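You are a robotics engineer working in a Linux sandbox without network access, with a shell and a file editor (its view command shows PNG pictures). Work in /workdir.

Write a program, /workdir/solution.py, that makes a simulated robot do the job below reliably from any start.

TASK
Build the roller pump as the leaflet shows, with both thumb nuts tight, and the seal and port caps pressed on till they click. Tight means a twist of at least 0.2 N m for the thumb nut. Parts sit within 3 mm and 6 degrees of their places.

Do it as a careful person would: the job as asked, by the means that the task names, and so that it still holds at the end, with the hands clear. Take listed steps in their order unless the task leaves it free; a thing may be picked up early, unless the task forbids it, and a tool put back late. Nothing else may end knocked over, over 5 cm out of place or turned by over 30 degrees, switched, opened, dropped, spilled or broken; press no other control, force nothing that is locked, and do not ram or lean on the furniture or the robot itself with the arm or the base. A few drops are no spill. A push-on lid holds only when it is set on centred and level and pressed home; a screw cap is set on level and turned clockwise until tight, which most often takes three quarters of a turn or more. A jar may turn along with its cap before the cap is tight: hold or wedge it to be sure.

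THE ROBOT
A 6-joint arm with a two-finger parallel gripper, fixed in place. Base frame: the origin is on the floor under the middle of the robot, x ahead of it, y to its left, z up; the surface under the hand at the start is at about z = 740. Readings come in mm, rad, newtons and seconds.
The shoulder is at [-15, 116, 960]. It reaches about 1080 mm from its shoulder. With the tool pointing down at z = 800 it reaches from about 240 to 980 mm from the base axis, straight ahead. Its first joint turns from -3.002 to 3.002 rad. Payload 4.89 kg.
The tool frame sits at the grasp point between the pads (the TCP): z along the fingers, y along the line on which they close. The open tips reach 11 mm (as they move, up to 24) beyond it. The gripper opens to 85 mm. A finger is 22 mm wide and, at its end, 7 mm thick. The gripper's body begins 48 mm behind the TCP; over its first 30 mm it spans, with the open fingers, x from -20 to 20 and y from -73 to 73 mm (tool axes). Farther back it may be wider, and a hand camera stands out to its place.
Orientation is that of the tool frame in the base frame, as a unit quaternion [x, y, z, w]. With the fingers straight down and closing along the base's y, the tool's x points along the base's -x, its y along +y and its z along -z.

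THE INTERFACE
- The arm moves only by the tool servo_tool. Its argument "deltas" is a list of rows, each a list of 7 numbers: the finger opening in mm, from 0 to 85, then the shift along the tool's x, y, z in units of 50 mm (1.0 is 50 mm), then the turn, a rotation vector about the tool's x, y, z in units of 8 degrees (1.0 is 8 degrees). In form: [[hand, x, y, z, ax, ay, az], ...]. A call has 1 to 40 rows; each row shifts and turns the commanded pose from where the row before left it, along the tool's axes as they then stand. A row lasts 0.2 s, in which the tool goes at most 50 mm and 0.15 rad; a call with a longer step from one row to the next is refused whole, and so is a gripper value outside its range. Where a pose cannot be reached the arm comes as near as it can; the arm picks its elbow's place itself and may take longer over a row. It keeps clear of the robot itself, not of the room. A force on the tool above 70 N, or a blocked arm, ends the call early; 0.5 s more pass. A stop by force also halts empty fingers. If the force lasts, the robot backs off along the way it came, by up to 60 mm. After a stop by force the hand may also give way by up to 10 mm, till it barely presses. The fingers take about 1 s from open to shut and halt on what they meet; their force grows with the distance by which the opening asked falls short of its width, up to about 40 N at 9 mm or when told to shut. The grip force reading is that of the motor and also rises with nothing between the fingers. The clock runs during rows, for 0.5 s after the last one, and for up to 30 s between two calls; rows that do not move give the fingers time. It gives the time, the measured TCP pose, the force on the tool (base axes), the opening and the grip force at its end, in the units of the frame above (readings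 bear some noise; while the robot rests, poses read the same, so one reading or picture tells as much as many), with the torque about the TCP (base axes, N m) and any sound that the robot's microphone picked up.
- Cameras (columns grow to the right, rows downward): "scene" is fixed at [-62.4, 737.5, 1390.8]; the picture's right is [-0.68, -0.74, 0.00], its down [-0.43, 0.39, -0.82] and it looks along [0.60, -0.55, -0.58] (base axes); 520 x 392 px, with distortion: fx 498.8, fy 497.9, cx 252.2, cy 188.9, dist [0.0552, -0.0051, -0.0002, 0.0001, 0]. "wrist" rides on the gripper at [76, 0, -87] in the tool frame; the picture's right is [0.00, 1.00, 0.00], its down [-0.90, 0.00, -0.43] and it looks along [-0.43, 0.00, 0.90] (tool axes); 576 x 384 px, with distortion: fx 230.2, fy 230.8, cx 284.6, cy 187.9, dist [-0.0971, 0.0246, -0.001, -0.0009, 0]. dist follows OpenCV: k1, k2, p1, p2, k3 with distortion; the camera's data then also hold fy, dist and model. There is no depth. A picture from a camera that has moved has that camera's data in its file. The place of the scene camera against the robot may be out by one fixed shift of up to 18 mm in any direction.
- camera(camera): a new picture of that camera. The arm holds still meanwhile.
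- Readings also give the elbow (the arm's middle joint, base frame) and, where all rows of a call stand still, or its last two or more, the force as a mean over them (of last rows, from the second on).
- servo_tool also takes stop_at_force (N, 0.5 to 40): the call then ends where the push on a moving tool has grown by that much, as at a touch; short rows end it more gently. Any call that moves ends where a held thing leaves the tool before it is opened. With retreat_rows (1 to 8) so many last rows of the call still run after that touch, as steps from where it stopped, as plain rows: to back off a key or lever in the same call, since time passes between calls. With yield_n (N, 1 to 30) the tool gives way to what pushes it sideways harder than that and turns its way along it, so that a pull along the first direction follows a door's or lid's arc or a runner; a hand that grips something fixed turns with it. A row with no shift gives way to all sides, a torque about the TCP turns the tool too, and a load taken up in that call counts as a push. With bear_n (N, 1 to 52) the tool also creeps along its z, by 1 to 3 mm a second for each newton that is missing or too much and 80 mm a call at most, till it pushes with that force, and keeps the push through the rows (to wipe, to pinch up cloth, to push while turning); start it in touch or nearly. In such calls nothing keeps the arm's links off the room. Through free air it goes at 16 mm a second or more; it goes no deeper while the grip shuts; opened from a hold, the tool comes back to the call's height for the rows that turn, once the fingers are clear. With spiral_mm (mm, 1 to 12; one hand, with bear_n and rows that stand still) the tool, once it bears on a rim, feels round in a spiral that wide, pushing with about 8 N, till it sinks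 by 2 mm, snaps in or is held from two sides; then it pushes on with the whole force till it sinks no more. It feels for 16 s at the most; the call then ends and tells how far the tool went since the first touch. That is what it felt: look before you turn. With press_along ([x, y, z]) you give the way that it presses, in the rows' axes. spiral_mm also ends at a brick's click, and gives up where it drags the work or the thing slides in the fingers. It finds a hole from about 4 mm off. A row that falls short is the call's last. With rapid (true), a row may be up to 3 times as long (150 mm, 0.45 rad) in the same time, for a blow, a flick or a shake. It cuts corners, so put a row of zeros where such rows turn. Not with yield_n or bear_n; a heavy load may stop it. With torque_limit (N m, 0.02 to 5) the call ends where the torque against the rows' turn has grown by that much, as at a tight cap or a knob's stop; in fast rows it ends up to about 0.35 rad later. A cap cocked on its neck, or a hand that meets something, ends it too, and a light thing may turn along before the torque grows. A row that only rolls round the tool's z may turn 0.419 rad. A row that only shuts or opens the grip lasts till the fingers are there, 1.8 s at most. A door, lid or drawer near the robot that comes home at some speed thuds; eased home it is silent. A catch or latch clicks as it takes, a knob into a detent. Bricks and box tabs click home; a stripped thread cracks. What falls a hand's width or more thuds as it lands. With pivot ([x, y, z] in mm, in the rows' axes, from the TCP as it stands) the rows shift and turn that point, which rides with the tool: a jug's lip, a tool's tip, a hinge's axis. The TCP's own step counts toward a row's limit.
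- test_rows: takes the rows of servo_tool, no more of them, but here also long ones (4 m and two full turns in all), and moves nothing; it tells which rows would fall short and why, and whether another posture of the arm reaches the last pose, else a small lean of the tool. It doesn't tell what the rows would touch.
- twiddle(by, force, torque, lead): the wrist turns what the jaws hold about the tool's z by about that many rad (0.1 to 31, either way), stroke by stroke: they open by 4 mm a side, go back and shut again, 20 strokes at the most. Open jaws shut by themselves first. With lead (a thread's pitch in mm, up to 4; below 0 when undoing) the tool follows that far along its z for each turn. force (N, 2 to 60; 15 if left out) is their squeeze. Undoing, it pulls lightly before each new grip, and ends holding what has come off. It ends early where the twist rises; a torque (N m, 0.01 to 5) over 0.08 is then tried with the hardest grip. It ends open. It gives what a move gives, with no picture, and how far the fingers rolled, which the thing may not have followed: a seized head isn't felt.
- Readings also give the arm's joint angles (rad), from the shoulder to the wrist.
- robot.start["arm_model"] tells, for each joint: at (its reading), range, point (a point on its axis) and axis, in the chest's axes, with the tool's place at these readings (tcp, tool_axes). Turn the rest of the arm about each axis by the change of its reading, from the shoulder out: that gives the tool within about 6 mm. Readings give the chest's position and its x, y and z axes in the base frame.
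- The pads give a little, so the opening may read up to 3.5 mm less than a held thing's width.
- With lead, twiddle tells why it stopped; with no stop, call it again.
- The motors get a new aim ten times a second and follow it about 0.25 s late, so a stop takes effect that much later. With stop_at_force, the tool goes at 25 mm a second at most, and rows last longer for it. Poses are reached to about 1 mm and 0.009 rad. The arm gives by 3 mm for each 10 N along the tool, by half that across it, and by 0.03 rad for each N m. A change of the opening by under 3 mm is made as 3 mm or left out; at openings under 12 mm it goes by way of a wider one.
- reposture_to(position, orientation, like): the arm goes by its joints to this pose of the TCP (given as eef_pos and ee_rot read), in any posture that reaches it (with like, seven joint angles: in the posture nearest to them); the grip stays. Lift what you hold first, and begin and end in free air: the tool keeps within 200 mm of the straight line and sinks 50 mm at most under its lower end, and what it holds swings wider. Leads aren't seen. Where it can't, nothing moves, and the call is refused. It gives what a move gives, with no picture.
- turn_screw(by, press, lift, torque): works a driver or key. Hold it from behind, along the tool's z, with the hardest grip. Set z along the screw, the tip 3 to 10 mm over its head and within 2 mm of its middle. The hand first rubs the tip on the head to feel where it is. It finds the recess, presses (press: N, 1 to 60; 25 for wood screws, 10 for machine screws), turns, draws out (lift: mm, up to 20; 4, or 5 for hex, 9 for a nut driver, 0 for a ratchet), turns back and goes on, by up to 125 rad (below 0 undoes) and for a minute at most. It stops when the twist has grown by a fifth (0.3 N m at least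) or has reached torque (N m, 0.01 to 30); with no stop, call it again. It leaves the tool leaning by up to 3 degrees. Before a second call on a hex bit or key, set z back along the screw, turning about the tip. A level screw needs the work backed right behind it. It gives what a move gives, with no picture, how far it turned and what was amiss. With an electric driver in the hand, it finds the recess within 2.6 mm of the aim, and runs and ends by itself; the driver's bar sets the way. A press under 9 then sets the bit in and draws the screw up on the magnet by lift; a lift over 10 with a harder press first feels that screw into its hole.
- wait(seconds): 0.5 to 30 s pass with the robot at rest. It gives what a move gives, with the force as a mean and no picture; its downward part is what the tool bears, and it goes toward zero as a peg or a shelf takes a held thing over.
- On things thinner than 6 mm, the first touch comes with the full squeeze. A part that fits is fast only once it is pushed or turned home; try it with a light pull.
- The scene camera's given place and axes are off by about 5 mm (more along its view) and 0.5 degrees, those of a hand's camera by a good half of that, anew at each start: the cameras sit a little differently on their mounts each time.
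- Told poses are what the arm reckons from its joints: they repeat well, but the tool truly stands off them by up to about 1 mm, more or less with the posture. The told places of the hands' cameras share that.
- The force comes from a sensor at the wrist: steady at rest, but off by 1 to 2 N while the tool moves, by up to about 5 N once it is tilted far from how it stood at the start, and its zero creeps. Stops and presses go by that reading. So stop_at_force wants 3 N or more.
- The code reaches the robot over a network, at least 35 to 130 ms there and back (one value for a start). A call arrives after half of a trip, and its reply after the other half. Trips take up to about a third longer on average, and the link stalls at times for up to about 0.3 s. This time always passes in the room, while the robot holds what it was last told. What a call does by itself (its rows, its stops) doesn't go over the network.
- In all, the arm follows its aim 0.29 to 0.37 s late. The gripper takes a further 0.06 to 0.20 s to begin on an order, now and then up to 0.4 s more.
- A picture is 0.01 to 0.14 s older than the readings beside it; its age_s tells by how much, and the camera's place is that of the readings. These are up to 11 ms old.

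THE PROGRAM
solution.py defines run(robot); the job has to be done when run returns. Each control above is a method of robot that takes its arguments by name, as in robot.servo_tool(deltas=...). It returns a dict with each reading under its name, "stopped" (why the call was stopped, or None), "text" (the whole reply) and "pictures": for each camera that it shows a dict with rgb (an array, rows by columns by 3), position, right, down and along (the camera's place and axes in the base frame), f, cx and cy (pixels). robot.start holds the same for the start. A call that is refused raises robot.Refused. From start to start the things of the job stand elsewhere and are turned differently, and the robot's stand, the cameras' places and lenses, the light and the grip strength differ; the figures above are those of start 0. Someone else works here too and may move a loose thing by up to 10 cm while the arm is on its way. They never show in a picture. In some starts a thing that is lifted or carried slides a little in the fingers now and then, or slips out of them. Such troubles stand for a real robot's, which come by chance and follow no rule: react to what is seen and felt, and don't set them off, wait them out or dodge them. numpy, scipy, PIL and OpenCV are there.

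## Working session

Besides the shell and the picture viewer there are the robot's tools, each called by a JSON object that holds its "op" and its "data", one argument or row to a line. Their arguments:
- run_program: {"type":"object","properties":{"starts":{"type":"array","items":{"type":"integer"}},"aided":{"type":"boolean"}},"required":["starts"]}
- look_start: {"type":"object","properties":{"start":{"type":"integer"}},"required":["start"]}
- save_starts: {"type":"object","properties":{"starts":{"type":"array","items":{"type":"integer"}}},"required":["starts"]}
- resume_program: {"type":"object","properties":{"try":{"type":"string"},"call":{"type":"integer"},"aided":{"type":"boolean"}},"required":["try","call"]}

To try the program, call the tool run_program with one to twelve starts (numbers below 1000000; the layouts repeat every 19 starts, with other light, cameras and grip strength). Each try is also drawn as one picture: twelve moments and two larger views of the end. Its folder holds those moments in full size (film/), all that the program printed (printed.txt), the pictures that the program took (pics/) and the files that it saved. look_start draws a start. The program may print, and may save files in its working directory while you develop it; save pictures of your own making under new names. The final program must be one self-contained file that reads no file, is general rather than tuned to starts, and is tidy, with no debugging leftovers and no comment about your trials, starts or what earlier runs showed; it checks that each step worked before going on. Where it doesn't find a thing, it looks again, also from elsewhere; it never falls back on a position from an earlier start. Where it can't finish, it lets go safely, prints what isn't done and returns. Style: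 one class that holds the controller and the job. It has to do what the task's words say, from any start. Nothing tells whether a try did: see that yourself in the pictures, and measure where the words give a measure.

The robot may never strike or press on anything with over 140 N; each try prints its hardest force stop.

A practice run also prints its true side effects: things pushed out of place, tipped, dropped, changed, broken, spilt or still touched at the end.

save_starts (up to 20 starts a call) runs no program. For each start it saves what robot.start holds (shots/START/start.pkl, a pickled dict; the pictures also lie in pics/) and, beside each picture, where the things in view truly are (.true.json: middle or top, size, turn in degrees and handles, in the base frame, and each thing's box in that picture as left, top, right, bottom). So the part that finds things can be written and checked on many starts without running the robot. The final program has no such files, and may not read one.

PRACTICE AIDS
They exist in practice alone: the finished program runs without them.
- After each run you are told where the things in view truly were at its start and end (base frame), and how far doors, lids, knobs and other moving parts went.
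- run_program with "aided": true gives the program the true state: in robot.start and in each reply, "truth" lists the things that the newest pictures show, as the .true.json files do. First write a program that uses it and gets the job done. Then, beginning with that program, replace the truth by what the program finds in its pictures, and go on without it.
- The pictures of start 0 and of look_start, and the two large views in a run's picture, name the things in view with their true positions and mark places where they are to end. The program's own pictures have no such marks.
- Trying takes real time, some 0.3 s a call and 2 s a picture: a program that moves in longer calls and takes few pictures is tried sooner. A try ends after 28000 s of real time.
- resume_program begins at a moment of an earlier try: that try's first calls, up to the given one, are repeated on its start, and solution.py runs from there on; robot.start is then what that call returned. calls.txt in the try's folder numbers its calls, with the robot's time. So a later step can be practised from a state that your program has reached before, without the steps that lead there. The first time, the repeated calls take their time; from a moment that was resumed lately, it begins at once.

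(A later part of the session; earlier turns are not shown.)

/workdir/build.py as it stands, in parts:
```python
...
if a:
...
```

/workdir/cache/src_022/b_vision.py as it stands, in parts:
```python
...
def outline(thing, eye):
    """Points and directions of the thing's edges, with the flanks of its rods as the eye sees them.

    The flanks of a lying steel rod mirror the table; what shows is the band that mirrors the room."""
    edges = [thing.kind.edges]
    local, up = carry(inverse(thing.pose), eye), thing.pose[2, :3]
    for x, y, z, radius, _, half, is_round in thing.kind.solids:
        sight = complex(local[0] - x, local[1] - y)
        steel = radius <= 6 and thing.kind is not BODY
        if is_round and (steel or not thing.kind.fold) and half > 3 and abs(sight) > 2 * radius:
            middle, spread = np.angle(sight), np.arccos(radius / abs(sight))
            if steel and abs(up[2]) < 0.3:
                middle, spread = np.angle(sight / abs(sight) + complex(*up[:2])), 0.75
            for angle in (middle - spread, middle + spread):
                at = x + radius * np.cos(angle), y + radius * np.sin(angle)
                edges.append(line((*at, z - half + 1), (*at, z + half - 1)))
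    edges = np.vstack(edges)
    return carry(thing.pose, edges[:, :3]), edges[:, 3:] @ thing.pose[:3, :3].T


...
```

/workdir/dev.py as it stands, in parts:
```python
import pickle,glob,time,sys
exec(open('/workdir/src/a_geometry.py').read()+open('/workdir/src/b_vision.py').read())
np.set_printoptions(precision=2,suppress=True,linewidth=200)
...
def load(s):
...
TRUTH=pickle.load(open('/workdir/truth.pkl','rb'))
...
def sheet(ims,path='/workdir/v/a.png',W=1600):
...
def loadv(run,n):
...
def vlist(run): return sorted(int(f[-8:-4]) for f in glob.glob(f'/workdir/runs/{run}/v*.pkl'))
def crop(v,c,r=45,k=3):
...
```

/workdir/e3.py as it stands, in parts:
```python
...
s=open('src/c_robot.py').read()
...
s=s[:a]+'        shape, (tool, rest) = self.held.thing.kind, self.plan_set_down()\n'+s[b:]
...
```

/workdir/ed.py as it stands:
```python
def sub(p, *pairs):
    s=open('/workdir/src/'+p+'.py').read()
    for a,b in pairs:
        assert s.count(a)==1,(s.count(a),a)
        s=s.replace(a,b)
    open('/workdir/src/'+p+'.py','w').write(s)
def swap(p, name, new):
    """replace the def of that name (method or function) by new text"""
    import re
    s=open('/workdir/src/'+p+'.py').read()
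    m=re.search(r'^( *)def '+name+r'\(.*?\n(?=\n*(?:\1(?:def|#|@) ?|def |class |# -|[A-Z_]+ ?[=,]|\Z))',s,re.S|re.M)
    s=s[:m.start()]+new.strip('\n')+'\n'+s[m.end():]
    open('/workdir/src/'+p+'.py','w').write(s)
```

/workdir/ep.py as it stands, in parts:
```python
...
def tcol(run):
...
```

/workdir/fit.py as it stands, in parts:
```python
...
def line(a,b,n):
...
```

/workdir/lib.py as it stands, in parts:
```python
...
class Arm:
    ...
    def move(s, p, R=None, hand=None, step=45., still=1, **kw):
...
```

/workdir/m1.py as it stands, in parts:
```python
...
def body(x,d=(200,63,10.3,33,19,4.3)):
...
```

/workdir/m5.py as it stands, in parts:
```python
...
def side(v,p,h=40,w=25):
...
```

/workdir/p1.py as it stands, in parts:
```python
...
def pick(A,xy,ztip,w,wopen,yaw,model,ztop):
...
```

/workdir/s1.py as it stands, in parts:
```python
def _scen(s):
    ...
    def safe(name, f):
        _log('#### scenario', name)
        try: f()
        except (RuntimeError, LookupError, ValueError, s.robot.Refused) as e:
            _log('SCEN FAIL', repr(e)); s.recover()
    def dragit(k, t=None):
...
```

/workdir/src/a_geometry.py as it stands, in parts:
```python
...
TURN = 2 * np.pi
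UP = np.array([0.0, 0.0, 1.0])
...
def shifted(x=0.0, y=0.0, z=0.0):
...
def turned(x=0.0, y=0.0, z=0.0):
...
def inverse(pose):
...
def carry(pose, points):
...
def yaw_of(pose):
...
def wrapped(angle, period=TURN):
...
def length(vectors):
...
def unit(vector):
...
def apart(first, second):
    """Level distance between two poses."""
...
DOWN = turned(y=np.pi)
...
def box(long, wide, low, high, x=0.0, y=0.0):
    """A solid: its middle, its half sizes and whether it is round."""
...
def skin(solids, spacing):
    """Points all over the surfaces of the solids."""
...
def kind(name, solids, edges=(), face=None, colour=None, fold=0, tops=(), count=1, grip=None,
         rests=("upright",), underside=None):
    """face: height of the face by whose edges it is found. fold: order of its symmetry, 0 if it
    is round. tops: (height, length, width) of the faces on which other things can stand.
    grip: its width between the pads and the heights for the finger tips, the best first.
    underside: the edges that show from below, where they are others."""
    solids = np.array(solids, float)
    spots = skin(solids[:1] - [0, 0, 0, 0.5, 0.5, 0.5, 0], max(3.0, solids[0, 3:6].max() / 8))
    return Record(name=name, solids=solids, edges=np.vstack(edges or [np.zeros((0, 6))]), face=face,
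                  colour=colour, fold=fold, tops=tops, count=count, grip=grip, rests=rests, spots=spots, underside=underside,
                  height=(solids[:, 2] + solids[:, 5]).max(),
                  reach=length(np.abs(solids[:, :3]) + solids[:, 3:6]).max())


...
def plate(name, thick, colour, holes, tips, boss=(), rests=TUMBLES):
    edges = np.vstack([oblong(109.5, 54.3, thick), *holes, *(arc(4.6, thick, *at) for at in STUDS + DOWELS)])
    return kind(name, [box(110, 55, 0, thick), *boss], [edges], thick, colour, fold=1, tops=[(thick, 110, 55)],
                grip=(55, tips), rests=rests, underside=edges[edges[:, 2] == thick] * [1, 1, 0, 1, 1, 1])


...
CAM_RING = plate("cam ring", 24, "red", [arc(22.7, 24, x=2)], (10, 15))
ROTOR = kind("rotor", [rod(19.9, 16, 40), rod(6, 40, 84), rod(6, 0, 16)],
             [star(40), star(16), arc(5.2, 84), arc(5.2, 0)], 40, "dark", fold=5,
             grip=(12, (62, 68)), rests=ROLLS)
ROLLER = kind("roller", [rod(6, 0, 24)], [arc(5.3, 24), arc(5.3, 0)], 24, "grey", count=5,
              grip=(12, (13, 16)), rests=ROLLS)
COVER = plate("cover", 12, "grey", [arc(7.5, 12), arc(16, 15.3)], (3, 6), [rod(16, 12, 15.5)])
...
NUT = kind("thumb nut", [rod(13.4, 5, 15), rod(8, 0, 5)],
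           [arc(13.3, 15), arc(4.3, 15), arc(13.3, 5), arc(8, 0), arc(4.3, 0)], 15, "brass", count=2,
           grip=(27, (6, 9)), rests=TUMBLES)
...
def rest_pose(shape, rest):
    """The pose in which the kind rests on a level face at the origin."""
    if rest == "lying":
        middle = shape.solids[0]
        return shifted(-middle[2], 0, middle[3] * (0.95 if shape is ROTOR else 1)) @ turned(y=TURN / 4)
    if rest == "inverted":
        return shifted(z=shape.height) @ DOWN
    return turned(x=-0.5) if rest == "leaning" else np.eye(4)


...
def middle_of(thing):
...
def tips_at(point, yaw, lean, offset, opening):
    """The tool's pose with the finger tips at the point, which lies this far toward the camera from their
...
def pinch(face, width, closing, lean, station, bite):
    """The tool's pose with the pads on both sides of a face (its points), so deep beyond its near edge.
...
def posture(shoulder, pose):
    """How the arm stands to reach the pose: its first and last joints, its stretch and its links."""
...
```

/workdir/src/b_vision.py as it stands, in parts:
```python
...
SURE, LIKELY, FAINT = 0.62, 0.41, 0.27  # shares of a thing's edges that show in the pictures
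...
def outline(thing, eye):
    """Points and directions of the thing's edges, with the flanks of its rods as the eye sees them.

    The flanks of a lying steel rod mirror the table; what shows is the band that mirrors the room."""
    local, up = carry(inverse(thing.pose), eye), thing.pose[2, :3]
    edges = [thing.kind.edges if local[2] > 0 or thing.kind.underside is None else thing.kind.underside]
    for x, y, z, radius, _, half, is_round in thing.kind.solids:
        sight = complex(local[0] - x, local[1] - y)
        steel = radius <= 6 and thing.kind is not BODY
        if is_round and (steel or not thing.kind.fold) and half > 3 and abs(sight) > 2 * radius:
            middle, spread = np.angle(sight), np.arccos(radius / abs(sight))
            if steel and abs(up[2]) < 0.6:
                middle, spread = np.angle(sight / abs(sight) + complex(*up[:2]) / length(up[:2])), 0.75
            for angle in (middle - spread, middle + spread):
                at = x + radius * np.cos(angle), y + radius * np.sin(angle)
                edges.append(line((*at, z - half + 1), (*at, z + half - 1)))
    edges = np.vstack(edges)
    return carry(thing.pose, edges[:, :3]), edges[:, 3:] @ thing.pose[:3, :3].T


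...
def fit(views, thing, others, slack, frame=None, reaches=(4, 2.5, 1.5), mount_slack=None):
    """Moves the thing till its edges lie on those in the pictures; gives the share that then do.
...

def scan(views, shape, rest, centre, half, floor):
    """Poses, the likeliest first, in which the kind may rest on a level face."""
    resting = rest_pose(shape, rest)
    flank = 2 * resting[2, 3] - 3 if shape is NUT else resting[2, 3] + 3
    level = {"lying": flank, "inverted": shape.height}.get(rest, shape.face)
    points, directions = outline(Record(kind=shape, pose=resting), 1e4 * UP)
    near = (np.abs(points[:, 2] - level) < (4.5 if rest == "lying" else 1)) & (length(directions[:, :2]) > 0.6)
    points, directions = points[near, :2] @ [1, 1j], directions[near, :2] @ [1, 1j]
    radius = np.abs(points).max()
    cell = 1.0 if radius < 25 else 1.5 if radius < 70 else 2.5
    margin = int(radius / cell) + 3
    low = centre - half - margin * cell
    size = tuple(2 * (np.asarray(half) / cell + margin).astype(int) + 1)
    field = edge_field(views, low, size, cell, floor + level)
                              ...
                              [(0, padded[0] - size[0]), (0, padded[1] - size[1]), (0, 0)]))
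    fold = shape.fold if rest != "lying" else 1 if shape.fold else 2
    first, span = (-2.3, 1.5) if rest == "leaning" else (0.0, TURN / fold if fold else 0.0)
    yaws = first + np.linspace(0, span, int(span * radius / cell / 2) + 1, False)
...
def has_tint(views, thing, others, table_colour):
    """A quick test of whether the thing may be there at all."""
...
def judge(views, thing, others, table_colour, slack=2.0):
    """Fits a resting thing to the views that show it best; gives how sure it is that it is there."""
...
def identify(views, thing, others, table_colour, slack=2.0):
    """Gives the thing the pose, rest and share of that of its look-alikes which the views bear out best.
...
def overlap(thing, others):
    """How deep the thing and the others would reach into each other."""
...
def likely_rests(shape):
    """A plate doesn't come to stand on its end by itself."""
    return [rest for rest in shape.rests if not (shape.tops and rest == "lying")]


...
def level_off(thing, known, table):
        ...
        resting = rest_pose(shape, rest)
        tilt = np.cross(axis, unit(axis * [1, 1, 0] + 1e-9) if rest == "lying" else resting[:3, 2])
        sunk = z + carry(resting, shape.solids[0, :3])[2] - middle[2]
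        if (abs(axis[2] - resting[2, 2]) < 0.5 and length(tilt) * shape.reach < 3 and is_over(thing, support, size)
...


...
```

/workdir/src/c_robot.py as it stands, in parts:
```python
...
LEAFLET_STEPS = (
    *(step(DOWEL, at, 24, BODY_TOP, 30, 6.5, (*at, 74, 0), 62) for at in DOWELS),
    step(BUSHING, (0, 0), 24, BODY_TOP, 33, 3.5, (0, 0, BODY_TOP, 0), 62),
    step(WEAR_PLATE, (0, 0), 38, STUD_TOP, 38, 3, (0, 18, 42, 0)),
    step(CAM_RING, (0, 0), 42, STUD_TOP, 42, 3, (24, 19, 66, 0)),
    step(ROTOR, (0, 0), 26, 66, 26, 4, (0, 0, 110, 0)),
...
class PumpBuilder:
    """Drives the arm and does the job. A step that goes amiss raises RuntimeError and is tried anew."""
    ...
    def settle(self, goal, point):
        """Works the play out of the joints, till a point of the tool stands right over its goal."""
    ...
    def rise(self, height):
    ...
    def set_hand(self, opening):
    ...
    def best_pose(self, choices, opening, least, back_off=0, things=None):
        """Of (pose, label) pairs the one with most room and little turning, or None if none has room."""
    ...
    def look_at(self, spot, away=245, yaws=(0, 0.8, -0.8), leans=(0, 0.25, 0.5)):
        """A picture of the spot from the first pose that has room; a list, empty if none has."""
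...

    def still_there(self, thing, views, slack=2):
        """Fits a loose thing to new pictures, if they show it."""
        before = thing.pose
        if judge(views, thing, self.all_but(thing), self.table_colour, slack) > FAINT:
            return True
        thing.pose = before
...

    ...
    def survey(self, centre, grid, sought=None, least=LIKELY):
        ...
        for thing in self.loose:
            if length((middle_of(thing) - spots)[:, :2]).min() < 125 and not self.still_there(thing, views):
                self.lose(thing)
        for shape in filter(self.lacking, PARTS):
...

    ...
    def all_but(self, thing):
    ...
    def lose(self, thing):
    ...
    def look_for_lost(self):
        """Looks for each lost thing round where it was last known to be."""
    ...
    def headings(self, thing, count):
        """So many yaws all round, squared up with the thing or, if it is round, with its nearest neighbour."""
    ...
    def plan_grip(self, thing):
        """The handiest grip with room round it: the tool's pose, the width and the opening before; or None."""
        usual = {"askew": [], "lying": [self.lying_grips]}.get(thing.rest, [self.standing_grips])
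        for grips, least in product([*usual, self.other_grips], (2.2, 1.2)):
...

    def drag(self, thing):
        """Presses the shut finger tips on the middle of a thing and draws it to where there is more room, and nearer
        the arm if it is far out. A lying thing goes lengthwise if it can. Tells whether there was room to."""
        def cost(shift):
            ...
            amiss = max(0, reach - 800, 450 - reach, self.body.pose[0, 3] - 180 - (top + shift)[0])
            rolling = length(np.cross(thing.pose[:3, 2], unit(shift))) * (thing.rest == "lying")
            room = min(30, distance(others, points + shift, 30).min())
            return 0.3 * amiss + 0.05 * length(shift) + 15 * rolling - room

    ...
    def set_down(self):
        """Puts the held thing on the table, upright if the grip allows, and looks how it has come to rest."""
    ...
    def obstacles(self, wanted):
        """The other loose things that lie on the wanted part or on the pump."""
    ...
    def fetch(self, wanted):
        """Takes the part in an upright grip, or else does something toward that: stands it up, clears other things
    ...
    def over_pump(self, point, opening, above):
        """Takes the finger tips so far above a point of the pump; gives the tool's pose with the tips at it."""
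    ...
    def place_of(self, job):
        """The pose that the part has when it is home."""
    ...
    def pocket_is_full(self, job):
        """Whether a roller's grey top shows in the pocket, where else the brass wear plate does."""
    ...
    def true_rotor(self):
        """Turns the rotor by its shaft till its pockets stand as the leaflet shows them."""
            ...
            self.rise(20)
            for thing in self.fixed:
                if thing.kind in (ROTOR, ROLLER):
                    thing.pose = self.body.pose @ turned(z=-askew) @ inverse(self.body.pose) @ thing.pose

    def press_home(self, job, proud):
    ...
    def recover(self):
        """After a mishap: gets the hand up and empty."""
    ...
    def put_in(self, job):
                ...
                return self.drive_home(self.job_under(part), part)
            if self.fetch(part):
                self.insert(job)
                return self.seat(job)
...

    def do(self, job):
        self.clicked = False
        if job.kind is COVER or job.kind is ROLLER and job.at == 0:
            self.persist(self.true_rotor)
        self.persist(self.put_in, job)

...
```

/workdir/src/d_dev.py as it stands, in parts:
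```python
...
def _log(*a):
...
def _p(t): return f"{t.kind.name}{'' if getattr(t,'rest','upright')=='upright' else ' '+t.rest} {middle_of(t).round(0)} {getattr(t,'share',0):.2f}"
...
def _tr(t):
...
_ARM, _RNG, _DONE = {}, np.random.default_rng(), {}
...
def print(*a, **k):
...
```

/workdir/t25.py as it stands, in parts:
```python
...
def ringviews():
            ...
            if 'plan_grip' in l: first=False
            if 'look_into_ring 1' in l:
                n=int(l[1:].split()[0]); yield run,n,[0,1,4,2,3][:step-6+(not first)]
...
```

View /workdir/v/a.png

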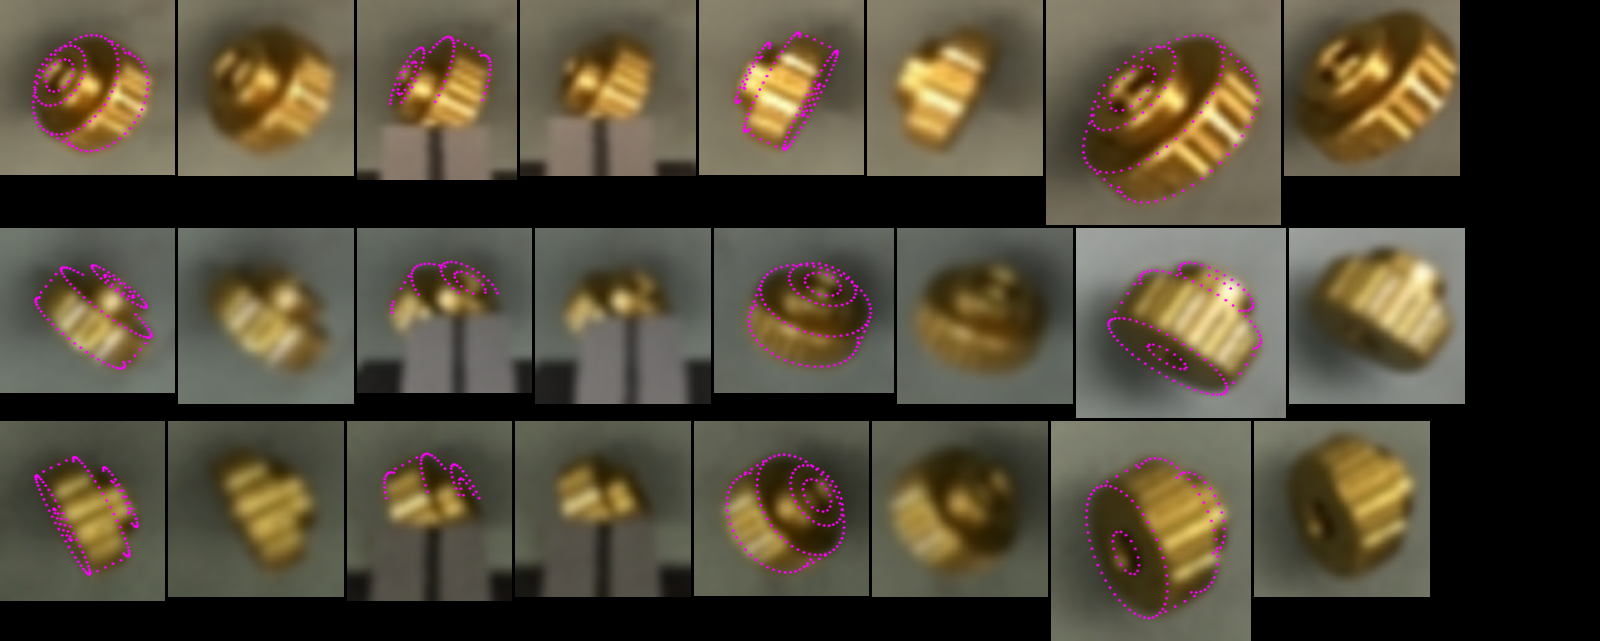

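```bash
cd /workdir && cat > x.py <<'E'
from ed import *
sub('b_vision',
('''def scan(views, shape, rest, centre, half, floor):
    """Poses, the likeliest first, in which the kind may rest on a level face."""
    resting = rest_pose(shape, rest)
    flank = 2 * resting[2, 3] - 3 if shape is NUT else resting[2, 3] + 3
    level = {"lying": flank, "inverted": shape.height}.get(rest, shape.face)
    points, directions = outline(Record(kind=shape, pose=resting), 1e4 * UP)
    near = (np.abs(points[:, 2] - level) < (4.5 if rest == "lying" else 1)) & (length(directions[:, :2]) > 0.6)
    points, directions = points[near, :2] @ [1, 1j], directions[near, :2] @ [1, 1j]
''','''def plan_view(shape, rest):
    """The height at which a resting thing shows best from above, and its edges there as complex numbers."""
    resting = rest_pose(shape, rest)
    points, directions = outline(Record(kind=shape, pose=resting), 1e4 * UP)
    level = {"lying": resting[2, 3] + 3, "edgewise": 2 * resting[2, 3], "inverted": shape.height}.get(rest, shape.face)
    if shape is NUT and rest == "lying":
        level = 2 * resting[2, 3] - 3
        knurl = np.vstack([line((-3, y, level), (3, y, level)) for y in range(-12, 13, 3)])
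        points, directions = np.vstack([points, knurl[:, :3]]), np.vstack([directions, knurl[:, 3:]])
    near = (np.abs(points[:, 2] - level) < (4.5 if rest == "lying" else 1)) & (length(directions[:, :2]) > 0.6)
    return level, points[near, :2] @ [1, 1j], directions[near, :2] @ [1, 1j]


def scan(views, shape, rest, centre, half, floor):
    """Poses, the likeliest first, in which the kind may rest on a level face."""
    resting, (level, points, directions) = rest_pose(shape, rest), plan_view(shape, rest)
'''),
('''    edges = [thing.kind.edges if local[2] > 0 or thing.kind.underside is None else thing.kind.underside]
''','''    edges = [thing.kind.edges]
    if thing.kind.underside:
        edges = edges + thing.kind.underside if abs(up[2]) < 0.6 else edges if local[2] > 0 else thing.kind.underside[:1]
'''),
('''    """A plate doesn't come to stand on its end by itself."""
    return [rest for rest in shape.rests if not (shape.tops and rest == "lying")]
''','''    """A plate that has fallen may stand on its long edge, but not on its end."""
    return ["edgewise" if shape.tops and rest == "lying" else rest for rest in shape.rests]
'''),
('''        tilt = np.cross(axis, unit(axis * [1, 1, 0] + 1e-9) if rest == "lying" else resting[:3, 2])
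''','''        tilt = np.cross(axis, unit(axis * [1, 1, 0] + 1e-9) if rest in ("lying", "edgewise") else resting[:3, 2])
'''))
sub('a_geometry',
('''    underside: the edges that show from below, where they are others."""''','''    underside: of a plate, the edges that show from below and those of its corners."""'''),
('''    return kind(name, [box(110, 55, 0, thick), *boss], [edges], thick, colour, fold=1, tops=[(thick, 110, 55)],
                grip=(55, tips), rests=rests, underside=edges[edges[:, 2] == thick] * [1, 1, 0, 1, 1, 1])
''','''    corners = np.vstack([line((x, y, 0), (x, y, thick)) for x in (-54.7, 54.7) for y in (-27.1, 27.1)])
    return kind(name, [box(110, 55, 0, thick), *boss], [edges], thick, colour, fold=1, tops=[(thick, 110, 55)],
                grip=(55, tips), rests=rests, underside=[edges[edges[:, 2] == thick] * [1, 1, 0, 1, 1, 1], corners])
'''),
('''    if rest == "inverted":
        return shifted(z=shape.height) @ DOWN
''','''    if rest == "edgewise":
        return shifted(0, *shape.solids[0, [2, 4]]) @ turned(x=TURN / 4)
    if rest == "inverted":
        return shifted(z=shape.height) @ DOWN
'''))
sub('c_robot',
('''        if judge(views, thing, self.all_but(thing), self.table_colour, slack) > FAINT:
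''','''        if judge(views, thing, self.all_but(thing), self.table_colour, slack) > max(FAINT, least):
'''),
('''    def still_there(self, thing, views, slack=2):''','''    def still_there(self, thing, views, slack=2, least=FAINT):'''),
('''            if length((middle_of(thing) - spots)[:, :2]).min() < 125 and not self.still_there(thing, views):
''','''            in_view = length((middle_of(thing) - spots)[:, :2]).min() < 125
            if in_view and not self.still_there(thing, views, least=0.55 * thing.share):
'''),
('''        usual = {"askew": [], "lying": [self.lying_grips]}.get(thing.rest, [self.standing_grips])''',
'''        usual = {"askew": [], "edgewise": [], "lying": [self.lying_grips]}.get(thing.rest, [self.standing_grips])'''),
('''        the arm if it is far out. A lying thing goes lengthwise if it can. Tells whether there was room to."""''',
'''        the arm if it is far out. If it can, it draws a lying thing lengthwise and tips over one that stands on edge.
        Tells whether there was room to."""'''),
('''            rolling = length(np.cross(thing.pose[:3, 2], unit(shift))) * (thing.rest == "lying")
''','''            crosswise = length(np.cross(thing.pose[:3, 2], unit(shift))) * {"lying": 15, "edgewise": 60}.get(thing.rest, 0)
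'''),
('''0.05 * length(shift) + 15 * rolling - room''','''0.05 * length(shift) + crosswise - room'''),
('''            if self.fetch(part):
''','''            if job.kind is COVER and not any(map(self.is_on_pump, self.loose)) and not self.ring_is_ready():
                return None
            if self.fetch(part):
'''),
('''        if job.kind is COVER or job.kind is ROLLER and job.at == 0:
''','''        if job.kind is ROLLER and job.at == 0:
'''),
('''            for thing in self.fixed:
                if thing.kind in (ROTOR, ROLLER):
                    thing.pose = self.body.pose @ turned(z=-askew) @ inverse(self.body.pose) @ thing.pose
''','''            self.note_rotor_turn(-askew)

    def ring_is_ready(self):
        """Trues the rotor and tells whether all its pockets are full. Those that aren't are to be filled again."""
        self.true_rotor()
        empty = [job for job in LEAFLET_STEPS if job.kind is ROLLER and not self.pocket_is_full(job)]
        for job in empty:
            gone = min((thing for thing in self.fixed if thing.kind is ROLLER),
                       key=lambda thing: apart(thing.pose, self.place_of(job)))
            self.fixed = [thing for thing in self.fixed if thing is not gone]
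        self.to_do = empty + self.to_do
        return not empty
'''))
swap('c_robot','look_into_ring','''
    def note_rotor_turn(self, angle):
        for thing in self.fixed:
            if thing.kind in (ROTOR, ROLLER):
                thing.pose = self.body.pose @ turned(z=angle) @ inverse(self.body.pose) @ thing.pose

    def look_into_ring(self, side):
        """A picture of the rotor from the side of this pose, to which the rotor's turn is fitted."""
        rotor, offset = self.rotor(), side[:3, 3] - self.body.pose[:3, 3]
        yaw = np.arctan2(-offset[1], -offset[0])
        views = self.look_at(carry(rotor.pose, 40 * UP), 185, wrapped(yaw + np.array([0, 0.6, -0.6, 1.2, -1.2])))
        others, found = [other for other in self.all_but(rotor) if other.kind is not ROLLER], []
        for turn in (0, 0.25, -0.25, 0.5, -0.5):
            seen = Record(kind=ROTOR, pose=rotor.pose @ turned(z=turn))
            share = fit(views, seen, others, [0.3, 0.3, 0, 0, 0, 0.1]) - 0.1 * bool(turn)
            found.append((share, yaw_of(inverse(rotor.pose) @ seen.pose)))
        self.note_rotor_turn(max(found)[1])
        return views
''')
E
python3 x.py; cat > x.py <<'E'
from ep import *
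for run,a,b_,at in (('53',172,183,(781,-360)),('55',196,207,(642,-160)),('54',204,215,(530,-161))):
  run='026_start'+run; VV=near(run,a,b_); z=VV[0].things[0].pose[2,3]; at=np.array(at,float); O=[k for k in VV[0].things if length(middle_of(k)[:2]-at)>8]
  for V in (VV,[VV[i] for i in (0,2,3,5)]):
    n=0; o=[]
    for i,p in enumerate(scan(V,NUT,'lying',at,np.array([190,250]),z)):
        t=Record(kind=NUT,pose=p,rest='lying'); ok=overlap(t,O)<2.5 and has_tint(V,t,O,tcol(run)); n+=ok
        if length(middle_of(t)[:2]-at)<10: identify(V,t,O,tcol(run)); o.append((i,int(n),round(float(t.share),2)))
    print(run,len(V),o,i)
E
python3 x.py
```

```text
026_start53 6 [(2, 1, 0.78)] 53
026_start53 4 [(6, 1, 0.76)] 77
026_start55 6 [(0, 1, 0.74)] 49
026_start55 4 [(2, 1, 0.69)] 77
026_start54 6 [(0, 1, 0.73)] 60
026_start54 4 [(3, 3, 0.69)] 84
```

```bash
cd /workdir && cat > x.py <<'E'
from dev import *
import os
ims=[]
for run in sorted(os.listdir('runs')):
    if not '023'<run<'025': continue
    seen={}
    for n in vlist(run):
        d=pickle.load(open(f'/workdir/runs/{run}/v{n:04d}.pkl','rb'))
        for q in d['truth'] or []:
            if ('wear' in q['name'] or 'ring' in q['name'] or 'cover' in q['name'] or 'seal' in q['name']) and q.get('tilt',0)>50: seen.setdefault((q['name'],tuple(np.round(np.array(q['centre'])/10)*10),round(q['tilt'],-1)),[]).append((length(d['pose'][:3,3]-q['centre']),n,q['centre']))
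    for k,v in seen.items():
        print(run,k[0],[int(x) for x in k[1]],k[2],len(v)); _,n,c=min(v); ims.append(crop(loadv(run,n),np.array(c),65,2))
print(TRUTH[0][0].keys(), [ (t['name'],{k:v for k,v in t.items() if k not in('name','centre','box')}) for t in TRUTH[0] if 'wear' in t['name']])
if ims: sheet(ims)
E
python3 x.py
```

```text
023_start27 brass wear plate [600, 100, 750] 160 99
024_start38 cam ring [540, 90, 760] 170 11
024_start38 cam ring [600, 50, 750] 180 3
024_start38 cam ring [600, 50, 800] 90 1
024_start39 pump cover [820, -120, 750] 180 9
024_start39 pump cover [760, -90, 800] 90 1
024_start46 pump cover [600, -330, 750] 180 9
024_start46 pump cover [610, -290, 800] 90 1
dict_keys(['name', 'centre', 'size', 'yaw', 'tilt', 'foot_top_z', 'box']) [('brass wear plate', {'size': [110.0, 55.0, 4.0], 'yaw': -87.0, 'tilt': 0, 'foot_top_z': [754.0, 758.0]})]
```

```bash
cd /workdir && cat > x.py <<'E'
from dev import *
run='023_start27'; ims=[]; A=[];B=[]
for n in vlist(run):
    d=pickle.load(open(f'/workdir/runs/{run}/v{n:04d}.pkl','rb'))
    for q in d['truth'] or []:
        if 'wear' in q['name']: (A if q['tilt']>100 else B).append((length(d['pose'][:3,3]+200*d['pose'][:3,2]-q['centre']),n,q['centre'],q['yaw'],q['tilt']))
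for L in (B,A):
    for e in sorted(L)[:8:3]: print(e); ims.append(crop(loadv(run,e[1]),np.array(e[2]),65,2))
sheet(ims)
E
python3 x.py
```

```text
(np.float64(33.876133078383994), 176, [538.0, -100.0, 756.0], -97.0, 0)
(np.float64(177.86559306436644), 45, [538.0, -100.0, 756.0], -97.0, 0)
(np.float64(243.46087351805704), 24, [538.0, -100.0, 756.0], -97.0, 0)
(np.float64(12.177783321660023), 204, [598.0, 98.0, 753.0], -109.0, 157)
(np.float64(51.69525149739519), 202, [598.0, 98.0, 753.0], -109.0, 157)
(np.float64(67.34919663036467), 270, [598.0, 98.0, 753.0], -109.0, 157)
```

View /workdir/v/a.png

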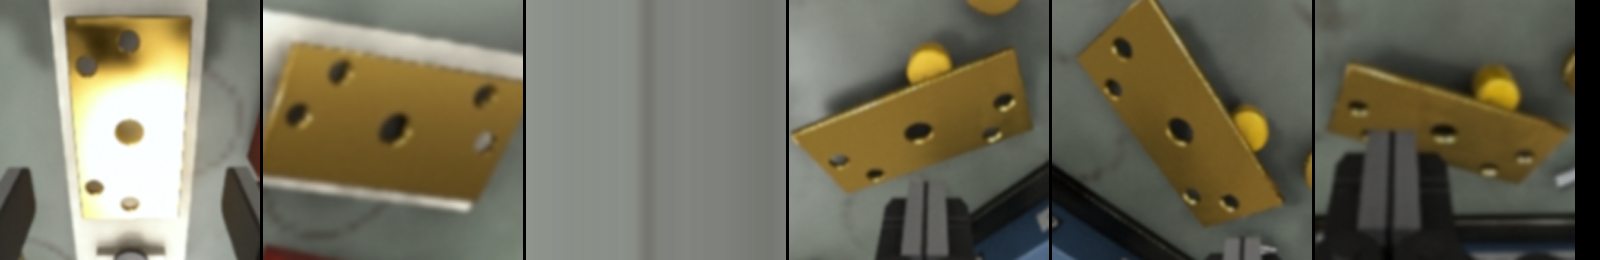

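```bash
cd /workdir && cat > s3.py <<'E'

def _edgewise(s, k):
    global ways_to_rest
    real = ways_to_rest; t = max((t for t in s.loose if t.kind is k), key=lambda t: t.share)
    if s.obstacles(t): return
    _log('#### scenario edgewise', k.name)
    try:
        b = s.best_pose([(tips_at(t.pose[:3, 3] + 9.5 * UP, y, l, 0, 55), 0) for y in s.headings(t, 2) for l in (0.78, -0.78)], 69, 1.2, 45)
        if not b: return
        s.pick(t, b[0], 55, 69)
        ways_to_rest = lambda sh, h: [w for w in real(sh, h) if w[0] == 'lying']
        s.set_down()
        face = carry(t.pose, skin([k.solids[0] * [1, 1, 1, 1, 1, 0, 1]], 2)); w = 2 * k.solids[0, 5]
        b = s.best_pose([(pinch(face, w, c * t.pose[:3, 2], l, 0, 14), 0) for c in (1, -1) for l in (0.78, -0.78)], w + 16, 1.2, 45)
        if not b: return
        s.misses.append(middle_of(t)); s.pick(t, b[0], w, w + 16); s.misses = []
        ways_to_rest = lambda sh, h: [('edgewise', p) for p in (rest_pose(sh, 'edgewise') @ turned(z=a) for a in (0, np.pi)) if (p @ h)[2, 2] < -0.5]
        s.set_down(); ways_to_rest = real
        _log('EDGEWISE', _p(t), _tr(t)); s.lost = []; s.lose(t); s.look_for_lost()
    except (RuntimeError, s.robot.Refused) as e:
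        ways_to_rest = real; _log('SCEN FAIL', repr(e)); s.recover()
    finally: ways_to_rest = real
_stock, _do2 = PumpBuilder.take_stock, PumpBuilder.do
def _st(s):
    _stock(s)
    if _RNG.random() < 0.7: _edgewise(s, (CAM_RING, COVER)[_RNG.integers(2)])
def _knock(s, job):
    if job is LEAFLET_STEPS[8] and 'knock' not in _DONE and _RNG.random() < 0.6:
        _DONE['knock'] = a = _RNG.uniform(0.4, 1.3); _log('#### KNOCK', round(np.degrees(a)))
        tool = s.over_pump(carry(s.body.pose, [0, 0, 103]), 26, 20); s.move(tool); s.settle(tool, [0, 0, 24]); s.set_hand(0)
        s.move(s.aim @ turned(z=a * -np.sign(posture(s.shoulder, s.aim).roll))); s.set_hand(26); s.rise(20); s.strayed.add('roller')
    return _do2(s, job)
PumpBuilder.take_stock, PumpBuilder.do = _st, _knock
E
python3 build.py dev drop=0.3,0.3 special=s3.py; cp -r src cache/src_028
export OMP_NUM_THREADS=1; python3 t3.py 0 6 > /tmp/a1.txt 2>&1 &  python3 t3.py 1 13 > /tmp/a2.txt 2>&1; wait; cat /tmp/a1.txt /tmp/a2.txt | cut -c1-230
```

```text
0 90s 
6 82s 
1 98s rival cover upright 0.73/0.91 [ 246. -170.   12.] | rival rotor lying 0.34/0.42 [-114.   33.   27.] | rotor lying 0.42 ok [726. 219. 759.]
13 92s 
```

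```bash
cd /workdir && cat > x.py <<'E'
from ed import *
sub('b_vision',('''    fold = shape.fold if rest != "lying" else 1 if shape.fold else 2
''','''    fold = {"lying": 1 if shape.fold else 2, "edgewise": 2}.get(rest, shape.fold)
'''))
E
python3 x.py; python3 build.py dev drop=0.3,0.3 special=s3.py; export OMP_NUM_THREADS=1; python3 t3.py 0
```

```text
0 78s 
```

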